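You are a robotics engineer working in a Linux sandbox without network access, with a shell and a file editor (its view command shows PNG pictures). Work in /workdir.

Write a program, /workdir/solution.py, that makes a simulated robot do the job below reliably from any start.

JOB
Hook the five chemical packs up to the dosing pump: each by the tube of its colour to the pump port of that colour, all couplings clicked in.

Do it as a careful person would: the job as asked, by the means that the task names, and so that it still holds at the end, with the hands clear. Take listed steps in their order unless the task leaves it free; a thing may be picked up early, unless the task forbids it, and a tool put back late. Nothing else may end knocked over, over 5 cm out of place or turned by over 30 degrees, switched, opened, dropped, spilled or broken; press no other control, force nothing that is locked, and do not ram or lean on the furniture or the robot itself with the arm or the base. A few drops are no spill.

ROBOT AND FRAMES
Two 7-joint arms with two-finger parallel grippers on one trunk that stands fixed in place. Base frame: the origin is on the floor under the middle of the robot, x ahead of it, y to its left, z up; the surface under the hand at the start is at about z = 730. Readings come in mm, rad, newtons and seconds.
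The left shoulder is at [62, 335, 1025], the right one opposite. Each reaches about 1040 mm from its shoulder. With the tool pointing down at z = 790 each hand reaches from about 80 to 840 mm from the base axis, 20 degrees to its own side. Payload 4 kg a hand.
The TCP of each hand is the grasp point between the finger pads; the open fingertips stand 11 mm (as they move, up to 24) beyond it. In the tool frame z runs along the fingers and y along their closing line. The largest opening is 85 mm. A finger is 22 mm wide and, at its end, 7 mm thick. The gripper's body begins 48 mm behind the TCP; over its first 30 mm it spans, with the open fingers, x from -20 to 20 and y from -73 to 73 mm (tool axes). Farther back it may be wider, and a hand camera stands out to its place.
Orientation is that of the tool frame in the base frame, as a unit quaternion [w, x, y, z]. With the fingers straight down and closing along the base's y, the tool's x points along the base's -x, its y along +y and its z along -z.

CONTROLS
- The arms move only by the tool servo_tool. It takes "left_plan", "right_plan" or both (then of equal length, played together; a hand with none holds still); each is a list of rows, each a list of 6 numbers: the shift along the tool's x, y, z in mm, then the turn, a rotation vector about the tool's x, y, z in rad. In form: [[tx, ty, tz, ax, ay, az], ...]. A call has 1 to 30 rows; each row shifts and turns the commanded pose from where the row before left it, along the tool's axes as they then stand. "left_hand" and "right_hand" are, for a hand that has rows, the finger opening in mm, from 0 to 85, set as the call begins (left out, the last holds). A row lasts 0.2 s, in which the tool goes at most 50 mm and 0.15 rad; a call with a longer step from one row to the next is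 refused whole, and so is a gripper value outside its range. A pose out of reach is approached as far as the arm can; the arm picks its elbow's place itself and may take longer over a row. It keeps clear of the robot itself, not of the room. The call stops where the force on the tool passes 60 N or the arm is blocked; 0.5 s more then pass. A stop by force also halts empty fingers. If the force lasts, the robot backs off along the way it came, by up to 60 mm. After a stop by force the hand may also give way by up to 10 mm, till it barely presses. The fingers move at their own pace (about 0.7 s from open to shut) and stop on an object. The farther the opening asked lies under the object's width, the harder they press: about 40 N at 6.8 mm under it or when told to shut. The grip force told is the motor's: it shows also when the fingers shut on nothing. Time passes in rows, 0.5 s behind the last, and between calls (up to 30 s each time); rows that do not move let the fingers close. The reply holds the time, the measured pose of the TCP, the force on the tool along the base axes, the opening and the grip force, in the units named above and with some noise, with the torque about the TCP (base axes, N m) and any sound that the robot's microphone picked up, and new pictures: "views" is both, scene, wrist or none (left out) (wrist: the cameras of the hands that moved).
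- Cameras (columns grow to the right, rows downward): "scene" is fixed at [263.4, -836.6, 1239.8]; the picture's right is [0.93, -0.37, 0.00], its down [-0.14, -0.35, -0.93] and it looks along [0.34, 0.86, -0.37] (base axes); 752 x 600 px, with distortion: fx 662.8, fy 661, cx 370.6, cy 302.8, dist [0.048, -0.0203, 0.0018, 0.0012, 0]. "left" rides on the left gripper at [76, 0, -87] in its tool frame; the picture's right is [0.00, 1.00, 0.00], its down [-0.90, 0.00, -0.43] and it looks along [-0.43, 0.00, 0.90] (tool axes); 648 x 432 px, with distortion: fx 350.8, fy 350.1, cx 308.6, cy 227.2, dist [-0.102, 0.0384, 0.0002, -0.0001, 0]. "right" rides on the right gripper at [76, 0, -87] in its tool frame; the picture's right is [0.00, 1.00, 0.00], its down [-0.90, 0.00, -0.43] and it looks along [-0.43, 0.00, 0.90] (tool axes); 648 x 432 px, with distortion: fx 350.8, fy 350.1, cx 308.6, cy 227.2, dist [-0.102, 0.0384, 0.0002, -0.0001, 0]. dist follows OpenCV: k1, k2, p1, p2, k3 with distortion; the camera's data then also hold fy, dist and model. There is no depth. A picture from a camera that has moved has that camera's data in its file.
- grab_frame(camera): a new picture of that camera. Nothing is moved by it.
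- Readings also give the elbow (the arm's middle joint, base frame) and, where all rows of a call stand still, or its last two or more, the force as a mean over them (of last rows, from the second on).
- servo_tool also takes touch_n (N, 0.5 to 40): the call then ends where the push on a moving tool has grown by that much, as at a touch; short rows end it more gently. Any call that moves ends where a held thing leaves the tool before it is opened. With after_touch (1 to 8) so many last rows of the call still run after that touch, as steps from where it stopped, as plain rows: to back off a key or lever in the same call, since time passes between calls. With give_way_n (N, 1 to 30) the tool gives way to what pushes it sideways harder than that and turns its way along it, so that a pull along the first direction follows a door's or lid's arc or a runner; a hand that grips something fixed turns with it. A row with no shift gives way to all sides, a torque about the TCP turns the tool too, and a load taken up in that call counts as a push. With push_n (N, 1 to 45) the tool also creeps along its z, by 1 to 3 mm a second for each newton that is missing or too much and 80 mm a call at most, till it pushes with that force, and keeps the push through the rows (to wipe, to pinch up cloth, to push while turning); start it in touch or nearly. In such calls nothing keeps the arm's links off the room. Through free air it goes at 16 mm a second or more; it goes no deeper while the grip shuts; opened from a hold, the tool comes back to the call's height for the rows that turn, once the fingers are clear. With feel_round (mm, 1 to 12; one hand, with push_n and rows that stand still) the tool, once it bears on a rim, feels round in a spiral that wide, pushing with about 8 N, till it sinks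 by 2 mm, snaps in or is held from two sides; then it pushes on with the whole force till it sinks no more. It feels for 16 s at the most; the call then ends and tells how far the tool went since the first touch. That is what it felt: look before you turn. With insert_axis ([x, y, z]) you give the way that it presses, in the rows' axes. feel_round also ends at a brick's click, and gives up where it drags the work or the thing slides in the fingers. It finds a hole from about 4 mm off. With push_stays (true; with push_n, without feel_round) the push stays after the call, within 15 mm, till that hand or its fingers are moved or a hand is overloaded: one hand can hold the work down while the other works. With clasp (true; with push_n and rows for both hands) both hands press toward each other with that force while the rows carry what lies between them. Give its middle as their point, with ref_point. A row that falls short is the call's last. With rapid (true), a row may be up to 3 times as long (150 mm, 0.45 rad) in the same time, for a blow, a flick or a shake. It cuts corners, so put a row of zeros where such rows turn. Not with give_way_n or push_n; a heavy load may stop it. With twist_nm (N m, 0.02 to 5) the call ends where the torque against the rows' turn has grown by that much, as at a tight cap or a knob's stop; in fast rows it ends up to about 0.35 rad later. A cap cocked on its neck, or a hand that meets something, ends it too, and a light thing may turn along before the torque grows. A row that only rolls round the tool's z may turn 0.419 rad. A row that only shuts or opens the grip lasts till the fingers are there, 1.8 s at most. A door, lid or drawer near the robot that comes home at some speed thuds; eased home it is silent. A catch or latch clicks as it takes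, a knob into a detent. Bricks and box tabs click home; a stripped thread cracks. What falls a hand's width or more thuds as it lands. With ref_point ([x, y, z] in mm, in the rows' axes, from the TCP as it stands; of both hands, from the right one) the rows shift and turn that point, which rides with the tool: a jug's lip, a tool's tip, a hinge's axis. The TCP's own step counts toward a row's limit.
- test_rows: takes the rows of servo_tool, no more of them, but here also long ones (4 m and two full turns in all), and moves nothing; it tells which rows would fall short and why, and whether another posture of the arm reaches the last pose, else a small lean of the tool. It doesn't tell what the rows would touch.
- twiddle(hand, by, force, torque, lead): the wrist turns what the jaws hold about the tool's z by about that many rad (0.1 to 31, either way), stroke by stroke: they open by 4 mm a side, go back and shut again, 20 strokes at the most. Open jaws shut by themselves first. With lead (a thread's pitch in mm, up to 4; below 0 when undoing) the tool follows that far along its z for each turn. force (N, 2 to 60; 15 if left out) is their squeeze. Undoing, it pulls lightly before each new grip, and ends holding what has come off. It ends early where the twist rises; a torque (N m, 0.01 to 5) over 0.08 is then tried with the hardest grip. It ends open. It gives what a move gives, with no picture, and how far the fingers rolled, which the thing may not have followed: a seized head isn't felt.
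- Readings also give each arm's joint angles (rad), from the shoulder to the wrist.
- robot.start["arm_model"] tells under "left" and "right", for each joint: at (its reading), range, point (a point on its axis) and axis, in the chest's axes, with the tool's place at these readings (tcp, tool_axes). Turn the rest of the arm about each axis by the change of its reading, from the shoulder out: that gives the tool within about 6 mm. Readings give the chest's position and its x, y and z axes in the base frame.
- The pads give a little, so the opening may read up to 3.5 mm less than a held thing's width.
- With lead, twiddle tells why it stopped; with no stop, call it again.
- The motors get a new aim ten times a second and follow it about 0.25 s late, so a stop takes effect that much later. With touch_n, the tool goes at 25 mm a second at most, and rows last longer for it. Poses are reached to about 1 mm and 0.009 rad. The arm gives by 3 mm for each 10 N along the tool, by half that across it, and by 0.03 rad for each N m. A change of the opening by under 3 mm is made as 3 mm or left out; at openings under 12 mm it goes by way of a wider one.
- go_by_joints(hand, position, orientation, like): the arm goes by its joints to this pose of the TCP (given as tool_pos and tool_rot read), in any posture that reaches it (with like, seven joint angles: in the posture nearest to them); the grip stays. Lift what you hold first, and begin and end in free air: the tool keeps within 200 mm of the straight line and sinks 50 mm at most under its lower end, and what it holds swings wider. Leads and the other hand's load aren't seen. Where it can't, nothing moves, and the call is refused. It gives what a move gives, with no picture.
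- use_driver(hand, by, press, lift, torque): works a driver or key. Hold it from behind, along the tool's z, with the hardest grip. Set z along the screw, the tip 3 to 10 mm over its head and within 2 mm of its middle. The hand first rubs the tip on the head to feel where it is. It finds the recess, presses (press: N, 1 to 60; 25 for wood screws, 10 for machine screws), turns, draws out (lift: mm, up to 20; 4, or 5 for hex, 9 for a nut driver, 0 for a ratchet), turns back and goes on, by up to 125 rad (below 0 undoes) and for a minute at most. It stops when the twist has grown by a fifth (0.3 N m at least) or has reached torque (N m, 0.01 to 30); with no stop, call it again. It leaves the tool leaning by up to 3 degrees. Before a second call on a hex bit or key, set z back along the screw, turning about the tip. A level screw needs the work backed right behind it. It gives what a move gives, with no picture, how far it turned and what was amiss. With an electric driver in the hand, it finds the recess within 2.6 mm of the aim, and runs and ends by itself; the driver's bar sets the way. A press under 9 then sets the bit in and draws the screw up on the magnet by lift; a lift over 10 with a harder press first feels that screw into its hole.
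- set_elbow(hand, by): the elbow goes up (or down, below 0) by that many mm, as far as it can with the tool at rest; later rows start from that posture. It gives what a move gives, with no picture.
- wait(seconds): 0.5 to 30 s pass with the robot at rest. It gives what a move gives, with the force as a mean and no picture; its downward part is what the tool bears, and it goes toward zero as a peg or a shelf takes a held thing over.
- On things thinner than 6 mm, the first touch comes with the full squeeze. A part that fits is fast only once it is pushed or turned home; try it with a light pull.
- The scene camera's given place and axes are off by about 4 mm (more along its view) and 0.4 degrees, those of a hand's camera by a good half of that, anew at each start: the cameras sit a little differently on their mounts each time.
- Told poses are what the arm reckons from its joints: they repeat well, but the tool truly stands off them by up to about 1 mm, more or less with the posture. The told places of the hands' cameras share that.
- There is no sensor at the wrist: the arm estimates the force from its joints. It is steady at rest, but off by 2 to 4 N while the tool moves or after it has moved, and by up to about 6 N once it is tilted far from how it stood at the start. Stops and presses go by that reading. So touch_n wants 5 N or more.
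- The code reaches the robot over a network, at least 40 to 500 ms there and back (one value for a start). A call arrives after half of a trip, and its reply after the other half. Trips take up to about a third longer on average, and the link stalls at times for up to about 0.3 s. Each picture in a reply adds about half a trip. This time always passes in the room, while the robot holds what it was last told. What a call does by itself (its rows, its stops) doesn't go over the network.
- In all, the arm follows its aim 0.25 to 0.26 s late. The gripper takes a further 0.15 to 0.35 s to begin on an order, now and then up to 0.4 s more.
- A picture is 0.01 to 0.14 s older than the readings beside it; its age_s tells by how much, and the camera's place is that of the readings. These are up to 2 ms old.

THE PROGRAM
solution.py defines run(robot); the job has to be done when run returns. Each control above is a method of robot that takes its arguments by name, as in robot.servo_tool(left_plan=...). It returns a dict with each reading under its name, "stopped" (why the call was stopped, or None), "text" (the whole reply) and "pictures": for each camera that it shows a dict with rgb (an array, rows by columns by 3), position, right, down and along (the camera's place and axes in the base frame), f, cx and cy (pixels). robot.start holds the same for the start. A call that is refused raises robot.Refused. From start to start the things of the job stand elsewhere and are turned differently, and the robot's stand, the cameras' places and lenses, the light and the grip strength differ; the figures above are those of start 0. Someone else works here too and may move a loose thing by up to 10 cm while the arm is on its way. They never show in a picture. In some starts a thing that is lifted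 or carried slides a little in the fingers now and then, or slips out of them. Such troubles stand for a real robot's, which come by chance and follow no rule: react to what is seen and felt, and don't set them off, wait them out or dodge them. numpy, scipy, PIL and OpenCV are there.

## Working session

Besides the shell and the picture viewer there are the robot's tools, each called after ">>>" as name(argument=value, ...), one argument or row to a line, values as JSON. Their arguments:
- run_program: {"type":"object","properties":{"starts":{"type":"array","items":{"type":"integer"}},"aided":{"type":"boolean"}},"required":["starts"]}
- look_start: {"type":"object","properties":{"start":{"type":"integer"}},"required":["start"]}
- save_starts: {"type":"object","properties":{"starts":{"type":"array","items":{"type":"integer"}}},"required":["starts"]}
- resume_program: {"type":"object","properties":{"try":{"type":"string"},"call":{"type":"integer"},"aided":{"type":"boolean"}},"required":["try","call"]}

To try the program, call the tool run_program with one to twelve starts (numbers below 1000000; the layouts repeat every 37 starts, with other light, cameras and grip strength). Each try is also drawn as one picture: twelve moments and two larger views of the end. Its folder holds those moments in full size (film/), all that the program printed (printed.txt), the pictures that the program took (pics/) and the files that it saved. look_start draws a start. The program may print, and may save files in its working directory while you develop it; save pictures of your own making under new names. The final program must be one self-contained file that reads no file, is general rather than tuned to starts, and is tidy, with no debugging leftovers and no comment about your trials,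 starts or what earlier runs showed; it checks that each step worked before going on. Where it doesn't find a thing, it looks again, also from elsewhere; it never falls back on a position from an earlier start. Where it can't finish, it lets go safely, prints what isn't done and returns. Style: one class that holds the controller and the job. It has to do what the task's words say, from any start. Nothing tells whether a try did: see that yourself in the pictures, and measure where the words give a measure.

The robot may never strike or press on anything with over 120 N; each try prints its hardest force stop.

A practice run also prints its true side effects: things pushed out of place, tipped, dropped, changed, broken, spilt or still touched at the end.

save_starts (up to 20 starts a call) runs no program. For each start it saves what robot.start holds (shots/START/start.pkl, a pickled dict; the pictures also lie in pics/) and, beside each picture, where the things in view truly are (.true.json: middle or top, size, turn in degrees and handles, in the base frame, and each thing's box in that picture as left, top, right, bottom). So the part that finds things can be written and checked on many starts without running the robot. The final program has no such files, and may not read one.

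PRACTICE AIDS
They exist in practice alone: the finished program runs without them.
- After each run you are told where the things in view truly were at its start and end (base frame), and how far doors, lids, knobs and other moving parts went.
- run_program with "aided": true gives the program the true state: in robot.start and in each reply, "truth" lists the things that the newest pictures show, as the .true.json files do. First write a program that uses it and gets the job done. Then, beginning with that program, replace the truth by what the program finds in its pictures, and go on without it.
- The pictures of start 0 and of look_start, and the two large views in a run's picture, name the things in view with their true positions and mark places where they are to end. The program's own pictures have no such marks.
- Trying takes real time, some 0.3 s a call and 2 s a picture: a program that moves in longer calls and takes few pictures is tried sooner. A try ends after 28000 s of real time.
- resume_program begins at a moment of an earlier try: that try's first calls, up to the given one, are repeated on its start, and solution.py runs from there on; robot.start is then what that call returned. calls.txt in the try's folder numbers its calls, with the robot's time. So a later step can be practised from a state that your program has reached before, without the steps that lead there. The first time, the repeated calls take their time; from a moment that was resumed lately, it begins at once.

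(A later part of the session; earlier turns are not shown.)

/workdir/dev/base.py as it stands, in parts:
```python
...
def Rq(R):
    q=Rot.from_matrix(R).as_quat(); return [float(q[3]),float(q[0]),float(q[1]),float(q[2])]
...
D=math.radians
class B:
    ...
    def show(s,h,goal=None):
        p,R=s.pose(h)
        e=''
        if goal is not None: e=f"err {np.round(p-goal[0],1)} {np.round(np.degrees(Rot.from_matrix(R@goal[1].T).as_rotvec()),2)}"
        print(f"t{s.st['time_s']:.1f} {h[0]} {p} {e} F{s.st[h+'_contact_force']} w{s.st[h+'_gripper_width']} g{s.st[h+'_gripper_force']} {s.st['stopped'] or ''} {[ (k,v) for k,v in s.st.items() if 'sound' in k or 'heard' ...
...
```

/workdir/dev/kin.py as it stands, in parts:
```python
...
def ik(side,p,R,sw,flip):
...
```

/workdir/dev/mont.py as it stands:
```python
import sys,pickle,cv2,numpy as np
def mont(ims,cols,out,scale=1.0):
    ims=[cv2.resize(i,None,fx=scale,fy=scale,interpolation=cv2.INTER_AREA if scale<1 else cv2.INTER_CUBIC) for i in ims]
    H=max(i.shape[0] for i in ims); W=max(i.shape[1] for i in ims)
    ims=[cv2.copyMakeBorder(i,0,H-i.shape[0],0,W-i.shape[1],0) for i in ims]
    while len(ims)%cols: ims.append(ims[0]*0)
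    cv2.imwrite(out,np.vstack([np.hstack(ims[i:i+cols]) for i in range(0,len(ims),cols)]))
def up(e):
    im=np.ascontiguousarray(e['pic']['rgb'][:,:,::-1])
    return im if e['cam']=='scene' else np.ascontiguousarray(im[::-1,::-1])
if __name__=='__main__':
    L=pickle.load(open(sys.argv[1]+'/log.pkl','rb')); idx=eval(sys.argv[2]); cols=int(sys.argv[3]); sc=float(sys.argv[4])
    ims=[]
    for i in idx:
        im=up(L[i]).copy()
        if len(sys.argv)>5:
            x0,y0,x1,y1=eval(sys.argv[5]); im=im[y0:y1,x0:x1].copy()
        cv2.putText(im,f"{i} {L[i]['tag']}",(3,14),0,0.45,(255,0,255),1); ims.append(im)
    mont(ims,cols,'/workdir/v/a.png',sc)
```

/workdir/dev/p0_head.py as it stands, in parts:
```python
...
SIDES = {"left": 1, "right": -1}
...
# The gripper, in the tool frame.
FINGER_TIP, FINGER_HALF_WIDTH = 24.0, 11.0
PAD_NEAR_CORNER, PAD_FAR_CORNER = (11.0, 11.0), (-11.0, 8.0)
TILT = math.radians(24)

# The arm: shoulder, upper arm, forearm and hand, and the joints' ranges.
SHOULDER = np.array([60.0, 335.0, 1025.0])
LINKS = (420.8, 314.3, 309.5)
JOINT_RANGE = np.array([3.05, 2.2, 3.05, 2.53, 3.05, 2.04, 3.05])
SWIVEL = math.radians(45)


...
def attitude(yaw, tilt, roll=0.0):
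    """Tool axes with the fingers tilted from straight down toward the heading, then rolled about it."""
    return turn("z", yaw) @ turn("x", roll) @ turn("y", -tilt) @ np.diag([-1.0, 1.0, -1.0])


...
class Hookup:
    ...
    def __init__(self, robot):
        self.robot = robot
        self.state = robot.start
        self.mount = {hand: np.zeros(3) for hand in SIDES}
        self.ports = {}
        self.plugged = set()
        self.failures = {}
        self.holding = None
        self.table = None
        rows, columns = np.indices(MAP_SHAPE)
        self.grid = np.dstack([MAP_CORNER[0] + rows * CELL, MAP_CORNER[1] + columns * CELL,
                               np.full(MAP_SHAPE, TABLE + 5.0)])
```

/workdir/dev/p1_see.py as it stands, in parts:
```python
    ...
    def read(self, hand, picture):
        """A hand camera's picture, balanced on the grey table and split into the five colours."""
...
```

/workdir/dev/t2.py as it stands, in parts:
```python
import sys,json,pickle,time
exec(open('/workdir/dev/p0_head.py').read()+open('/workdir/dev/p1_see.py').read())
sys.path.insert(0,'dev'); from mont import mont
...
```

```bash
cd /workdir && df -h . | tail -1; cat runs/*/printed.txt | grep -v '^ ' | sed -n 's/.* g[0-9.-]* //p' | sort | uniq -c | sort -rn | head -20; ls runs/005_start3/pics | head -8; head -c 600 runs/005_start3/calls.txt; python3 - <<'E'
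import pickle,glob,numpy as np
for r in sorted(glob.glob('runs/*')):
    try: L=pickle.load(open(r+'/log.pkl','rb'))
    except Exception as e: continue
    print(r,[(i,e['cam'][0],e['tag']) for i,e in enumerate(L)])
P=[]
for s in range(37):
    d=pickle.load(open(f'shots/{s}/start.pkl','rb')); 
    from scipy.spatial.transform import Rotation as R
    q=d['right_tool_rot'];M=R.from_quat([*q[1:],q[0]]).as_matrix();p=d['pictures']['right']
    P.append(d['left_tool_pos']+d['right_tool_pos']+list(M.T@(np.array(p['position'])-d['right_tool_pos']))+list(M.T@p['along'])+[p['f']]+d['chest position'])
np.set_printoptions(precision=2,suppress=True,linewidth=150);print(np.min(P,0),np.max(P,0),sep='\n')
E
```

```text
/dev/vda        252G  1.7G   80G   2% /
    109  
      2  [('heard', 'snap')]
      1 stopped in row 15 (right hand): the force on the tool changed by as much as was asked; the commanded pose now lies on the row's line, as far along as the tool got 
      1 stopped in row 12 (left hand): the force on the tool passed its limit at 60 N (the readings are from after the stop); the commanded pose is now the measured one 
000_left.json
000_left.png
000_right.json
000_right.png
000_scene.json
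000_scene.png
003_right.json
003_right.png
1 2.5 s servo_tool
2 4.1 s servo_tool
3 4.4 s grab_frame
4 6.4 s servo_tool
5 6.7 s grab_frame
6 9.4 s servo_tool
7 9.7 s grab_frame
8 10.8 s servo_tool
9 11.1 s grab_frame
10 13.0 s servo_tool
11 14.4 s servo_tool
12 14.7 s grab_frame
13 16.2 s servo_tool
14 16.5 s grab_frame
15 18.0 s servo_tool
16 19.4 s servo_tool
17 20.8 s servo_tool
18 22.2 s servo_tool
19 23.6 s servo_tool
20 25.1 s servo_tool
21 26.5 s servo_tool
22 26.8 s grab_frame
23 28.3 s servo_tool
24 29.7 s servo_tool
25 31.1 s servo_tool
26 32.5 s servo_tool
27 33.9 s servo_tool
28 35.3 s servo_tool
29 36.8 s servo_tool
30 37.0runs/003_start3 [(0, 'r', ''), (1, 'r', ''), (2, 'r', ''), (3, 'r', ''), (4, 'r', ''), (5, 'r', ''), (6, 'r', ''), (7, 'r', ''), (8, 'r', ''), (9, 'r', '')]
runs/004_start3 [(0, 'r', 'pre'), (1, 'r', 'down'), (2, 'r', 'grip'), (3, 'r', 'lift'), (4, 'r', 'front'), (5, 'l', 'side'), (6, 'l', 'side'), (7, 'l', 'side'), (8, 'l', 'side'), (9, 'l', 'side'), (10, 'r', 'in')]
runs/005_start3 [(0, 'r', 'pre'), (1, 'r', 'down'), (2, 'r', 'grip'), (3, 'r', 'lift'), (4, 'r', 'front'), (5, 'r', 'in'), (6, 'r', 'in'), (7, 'r', 'in'), (8, 'r', 'in'), (9, 'r', 'in')]
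runs/006_start3 [(0, 'r', 'top'), (1, 'r', 'top'), (2, 'r', 'packs'), (3, 'r', 'front'), (4, 'r', 'front'), (5, 'r', 'in'), (6, 'r', 'in'), (7, 'r', 'in'), (8, 'r', 'in')]
runs/008_start3 [(0, 'r', 'survey'), (1, 'l', 'survey')]
runs/009_start3 []
[ 333.2    56.3  1085.7   347.6  -324.2  1079.8    74.57   -0.9   -87.95   -0.43   -0.      0.9   350.8    -0.2    -0.3  1024.6 ]
[ 456.4   300.6  1184.4   470.7   -46.2  1186.     76.6     1.    -87.15   -0.43    0.      0.9   350.8     0.2     0.2  1025.  ]
```

```bash
cd /workdir && python3 dev/mont.py runs/005_start3 "[0,1,2,3,4,5]" 3 1.5 "(190,60,490,330)"; cat runs/005_start3/pics/003_right.json | head -c 900
```

```text
{"position": [492.4, -87.3, 821.5], "right": [0.275, 0.9615, 0.0053], "down": [0.6207, -0.1817, 0.7627], "along": [0.7343, -0.2065, -0.6467], "f": 350.8, "cx": 308.6, "cy": 227.2, "fy": 350.1, "dist": [-0.102, 0.0384, 0.0002, -0.0001, 0], "model": "radial", "age_s": 0.092}
```

View /workdir/v/a.png

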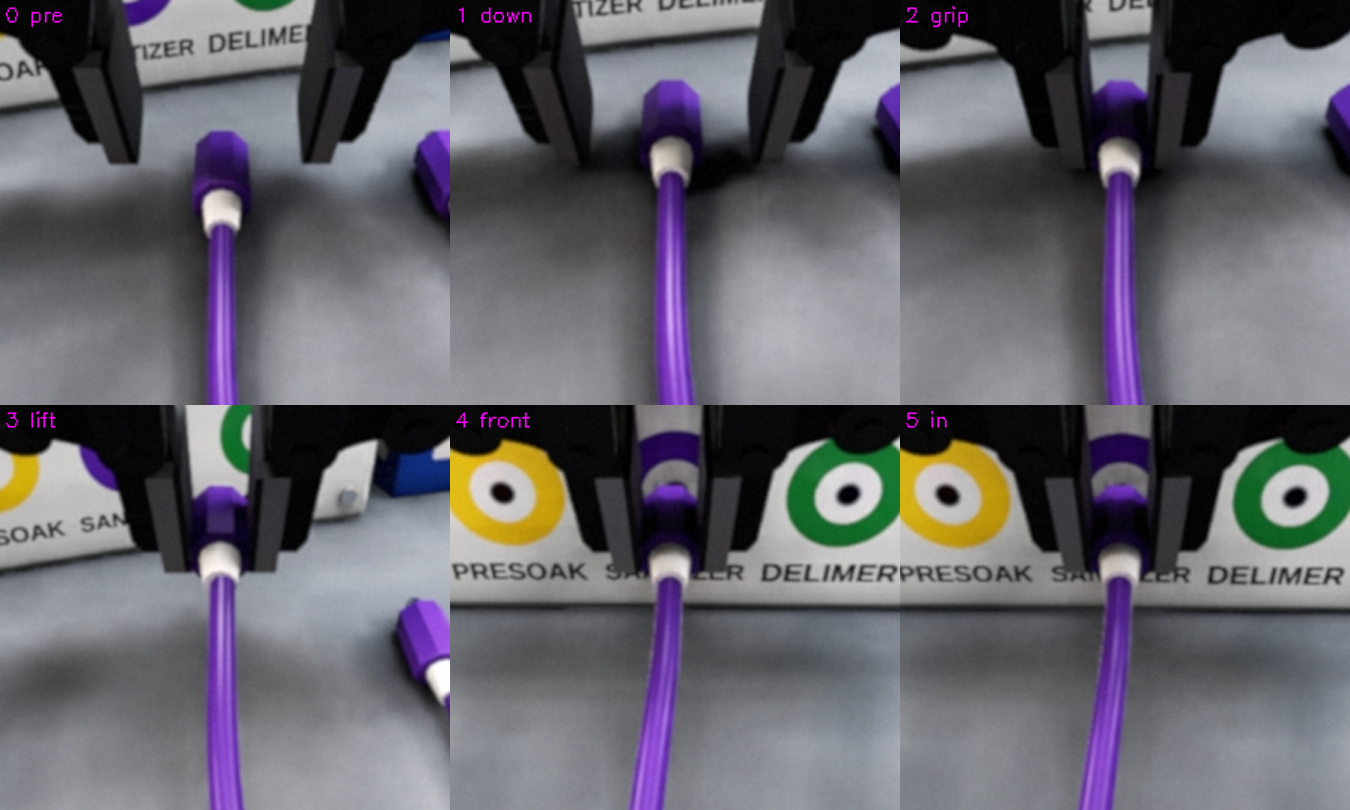

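```bash
cd /workdir && python3 - <<'E'
import re
h=open('dev/p0_head.py').read()
h=h.replace('''FINGER_TIP, FINGER_HALF_WIDTH = 24.0, 11.0
PAD_NEAR_CORNER, PAD_FAR_CORNER = (11.0, 11.0), (-11.0, 8.0)
TILT = math.radians(24)
''','''FINGER_TIP, FINGER_HALF_WIDTH, FINGER_THICKNESS = 24.0, 11.0, 8.0
HAND_BALLS = np.array([(0, -14, 12, 13), (0, 14, 12, 13), (0, -30, -25, 16), (0, 30, -25, 16), (0, -50, -62, 22),
                       (0, 50, -62, 22), (0, 0, -110, 45), (0, 0, -180, 50), (81, 0, -97, 32)], float)
TILT = math.radians(24)
''')
h=h.replace('''# The arm: shoulder, upper arm, forearm and hand, and the joints' ranges.
SHOULDER = np.array([60.0, 335.0, 1025.0])
LINKS = (420.8, 314.3, 309.5)
JOINT_RANGE = np.array([3.05, 2.2, 3.05, 2.53, 3.05, 2.04, 3.05])
SWIVEL = math.radians(45)
''','''# The left arm; the right one mirrors it. In its rest posture the wrist can turn far both ways.
SHOULDER, HAND_LENGTH, WRIST_REACH = np.array([60.0, 335.0, 1025.0]), 309.5, 705.0
REST, REST_JOINTS = np.array([430.0, 480.0, 1080.0]), XXX
''')
h=h.replace("self.mount = {hand: np.zeros(3) for hand in SIDES}","self.mount = {hand: np.zeros(6) for hand in SIDES}")
import sys; sys.path.insert(0,'dev')
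from kin import *
for sg in (1,-1): print(np.round(ik(sg,np.array([430,sg*480,1080.]),attitude(0,D(10)),D(45),1)[0],2))
q=ik(1,np.array([430,480,1080.]),attitude(0,D(10)),D(45),1)[0]
h=h.replace('XXX',str([round(float(a),2) for a in q]))
open('dev/p0_head.py','w').write(h)
E
cat > dev/e8.py <<'E'
def run(robot):
    s=B(robot); out=[]
    for h,sg in (('right',-1),('left',1)):
        p=np.array([430,sg*480,1080.]); R=attitude(0,D(10))
        s.st=robot.go_by_joints(hand=h,position=p.tolist(),orientation=Rq(R),like=ik(sg,p,R,D(45),1)[0].tolist()); s.show(h)
    h='right'; n=0
    for tilt in (24,0):
      for yaw in (-110,-60,0,60,110):
        for x in (400,520,640,720):
          line=''
          for y in (-550,-400,-150,0,70,140,210,280):
            R=attitude(D(yaw),D(tilt)); p=np.array([x,y,736.])-24*R[:,2]
            d=np.linalg.norm(p-309.5*R[:,2]-[60,-335,1025])
            if d>745: line+='    -  '; continue
            rows=s.rows(h,[((x,y,890),attitude(0,D(10))),(p-130*R[:,2],R),(p,R)],1e4,10)
            t=robot.test_rows(right_plan=rows)['text']; ok='every row' in t
            line+=f" {d:5.0f}{' ' if ok else '*'}"
            if not ok: out.append((tilt,yaw,x,y,round(d),t))
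          print(tilt,yaw,x,line)
    pickle.dump(out,open('log.pkl','wb'))
E
(cat dev/base.py; sed -n '/^def Rz/,$p' dev/kin.py; cat dev/e8.py) > solution.py
```

```text
[-1.53  0.52 -1.7   1.67 -2.59 -1.38 -0.21]
[-1.53  0.52 -1.7   1.67 -2.59 -1.38 -0.21]
```

>>> run_program(
  starts=[3],
  aided=true,
)

```text
start 3: the program ran to its end; ended at 100 s after 244 calls; force stops 0; side effects: none; picture: runs/010_start3/film.png
truly, at the start (base frame, mm): red tube middle [455.0, 53.0, 733.0]; red coupling middle [607.0, 39.0, 737.0], turned 63.0 degrees; red coupling middle [578.0, -18.0, 737.0], turned 63.0 degrees; yellow tube middle [455.0, -276.0, 733.0]; yellow coupling middle [602.0, -295.0, 737.0], turned 70.0 degrees; yellow coupling middle [581.0, -355.0, 737.0], turned 70.0 degrees; green tube middle [479.0, 328.0, 733.0]; green coupling middle [625.0, 302.0, 737.0], turned 67.0 degrees; green coupling middle [601.0, 243.0, 737.0], turned 67.0 degrees; blue tube middle [414.0, 165.0, 733.0]; blue coupling middle [558.0, 132.0, 737.0], turned 65.0 degrees; blue coupling middle [531.0, 74.0, 737.0], turned 65.0 degrees; purple tube middle [455.0, -110.0, 733.0]; purple coupling middle [603.0, -119.0, 737.0], turned 74.0 degrees; purple coupling middle [586.0, -181.0, 737.0], turned 74.0 degrees; delimer pack middle [742.0, 170.0, 810.0], turned -90.0 degrees
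truly, at the end (base frame, mm): red tube middle [455.0, 53.0, 733.0]; red coupling middle [607.0, 39.0, 737.0], turned 63.0 degrees; red coupling middle [578.0, -18.0, 737.0], turned 63.0 degrees; yellow tube middle [455.0, -276.0, 733.0]; yellow coupling middle [602.0, -295.0, 737.0], turned 70.0 degrees; yellow coupling middle [581.0, -355.0, 737.0], turned 70.0 degrees; green tube middle [479.0, 328.0, 733.0]; green coupling middle [625.0, 302.0, 737.0], turned 67.0 degrees; green coupling middle [601.0, 243.0, 737.0], turned 67.0 degrees; blue tube middle [414.0, 165.0, 733.0]; blue coupling middle [558.0, 132.0, 737.0], turned 65.0 degrees; blue coupling middle [531.0, 74.0, 737.0], turned 65.0 degrees; purple tube middle [455.0, -110.0, 733.0]; purple coupling middle [603.0, -119.0, 737.0], turned 74.0 degrees; purple coupling middle [586.0, -181.0, 737.0], turned 74.0 degrees; rinse jet middle [395.0, 530.0, 746.0], turned 90.0 degrees
     -      -      -  
24 -110 720    712    709*    -      -      -      -      -      -  
24 -60 400    290    278    407    528    589    652    716*    -  
24 -60 520    404    396    496    599    653    711*    -      -  
24 -60 640    522    515    595    684    732*    -      -      -  
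24 -60 720    600    595    665     -      -      -      -      -  
24 0 400    297    215*   276    393    454    517    582    648 
24 0 520    389    331    374    467    519    575    634    695*
24 0 640    494    449    482    557    601    651    703*    -  
24 0 720    567    529    556    622    663*   708*    -      -  
24 60 400    430    328    281    349    396    450    507    567 
24 60 520    514    433    398    449    487    531    580    634*
24 60 640    611    544    517    557    588    625    667*   714*
24 60 720    679    620    596    631    658*   692*   731*    -  
24 110 400    517    432    391    439    476    520    569    622 
24 110 520    612    542    510    547    578    614    657    703*
24 110 640    714*   655    629    660    685    717     -      -  
24 110 720     -     732*   709    736*    -      -      -      -  
0 -110 400    405    349    390    479    531    586    644    704 
0 -110 520    510    467    498    571    614    663    715     -  
0 -110 640    620    585    610    671    709     -      -      -  
0 -110 720    696    665    687    741*    -      -      -      -  
0 -60 400    405    349    390    479    531    586    644    704 
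0 -60 520    510    467    498    571    614    663    715     -  
0 -60 640    620    585    610    671    709     -      -      -  
0 -60 720    696    665    687    741*    -      -      -      -  
0 0 400    405    349    390    479    531    586    644    704 
0 0 520    510    467    498    571    614    663    715     -  
0 0 640    620    585    610    671    709     -      -      -  
0 0 720    696    665    687    741*    -      -      -      -  
0 60 400    405    349    390    479    531    586    644    704 
0 60 520    510    467    498    571    614    663    715     -  
0 60 640    620    585    610    671    709     -      -      -  
0 60 720    696    665    687    741*    -      -      -      -  
0 110 400    405    349    390    479    531    586    644    704 
0 110 520    510    467    498    571    614    663    715     -  
0 110 640    620    585    610    671    709     -      -      -  
0 110 720    696    665    687    741*    -      -      -      -
```

```bash
cd /workdir && head -8 runs/010_start3/printed.txt; python3 - <<'E'
import pickle
for o in pickle.load(open('runs/010_start3/log.pkl','rb')):
    if o[4]<712: print(o[:5],o[5][:150].replace('\n',' '))
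E
```

```text
t12.5 r [ 430.4 -479.8 1080. ]  F[-0.2, 2.5, 0.1] w85.1 g0.0  
t25.5 l [ 430.2  479.9 1080. ]  F[0.6, 2.0, 0.7] w85.1 g0.0  
24 -110 400    396    392    497    603    658    716*    -      -  
24 -110 520    514    510    595    686*   735*    -      -      -  
24 -110 640    633    630    700*    -      -      -      -      -  
24 -110 720    712    709*    -      -      -      -      -      -  
24 -60 400    290    278    407    528    589    652    716*    -  
24 -60 520    404    396    496    599    653    711*    -      -  
(24, -110, 520, 0, 686) right hand would fall short: row 2 (row 2: joint 6 at its end (1 is at the shoulder); short by 3.0 mm and 0.087 rad; another posture of the arm reache
(24, -110, 640, -150, 700) right hand would fall short: row 2 (row 2: joint 4 at its end (1 is at the shoulder); short by 5.0 mm and 0.14 rad; another posture of the arm reaches
(24, -110, 720, -400, 709) right hand would fall short: row 2 (row 2: joint 4 at its end (1 is at the shoulder); short by 3.0 mm and 0.052 rad; another posture of the arm reache
(24, -60, 520, 140, 711) right hand would fall short: row 2 (row 2: joint 4 at its end (1 is at the shoulder); short by 4.0 mm and 0.052 rad; another posture of the arm reache
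(24, 0, 400, -400, 215) right hand would fall short: row 2, 3 (row 2: joint 4 at its end (1 is at the shoulder); short by 11.0 mm and 0.035 rad; no clear posture reaches the 
(24, 0, 520, 280, 695) right hand would fall short: row 1 (row 1: joint 4 at its end (1 is at the shoulder); short by 21.0 mm and 0.0 rad; another posture of the arm reaches
(24, 0, 640, 210, 703) right hand would fall short: row 1 (row 1: joint 4 at its end (1 is at the shoulder); short by 48.0 mm and 0.0 rad; another posture of the arm reaches
(24, 0, 720, 70, 663) right hand would fall short: row 1 (row 1: joint 4 at its end (1 is at the shoulder); short by 13.0 mm and 0.0 rad; another posture of the arm reaches
(24, 0, 720, 140, 708) right hand would fall short: row 1 (row 1: joint 4 at its end (1 is at the shoulder); short by 65.0 mm and 0.0 rad; another posture of the arm reaches
(24, 60, 520, 280, 634) right hand would fall short: row 1 (row 1: joint 4 at its end (1 is at the shoulder); short by 21.0 mm and 0.0 rad; another posture of the arm reaches
(24, 60, 640, 210, 667) right hand would fall short: row 1, 2 (row 1: joint 4 at its end (1 is at the shoulder); short by 48.0 mm and 0.0 rad; another posture of the arm reac
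(24, 60, 720, 70, 658) right hand would fall short: row 1 (row 1: joint 4 at its end (1 is at the shoulder); short by 13.0 mm and 0.0 rad; another posture of the arm reaches
(24, 60, 720, 140, 692) right hand would fall short: row 1, 2 (row 1: joint 4 at its end (1 is at the shoulder); short by 65.0 mm and 0.0 rad; another posture of the arm reac
(24, 110, 520, 280, 703) right hand would fall short: row 1 (row 1: joint 4 at its end (1 is at the shoulder); short by 21.0 mm and 0.0 rad; another posture of the arm reaches
```

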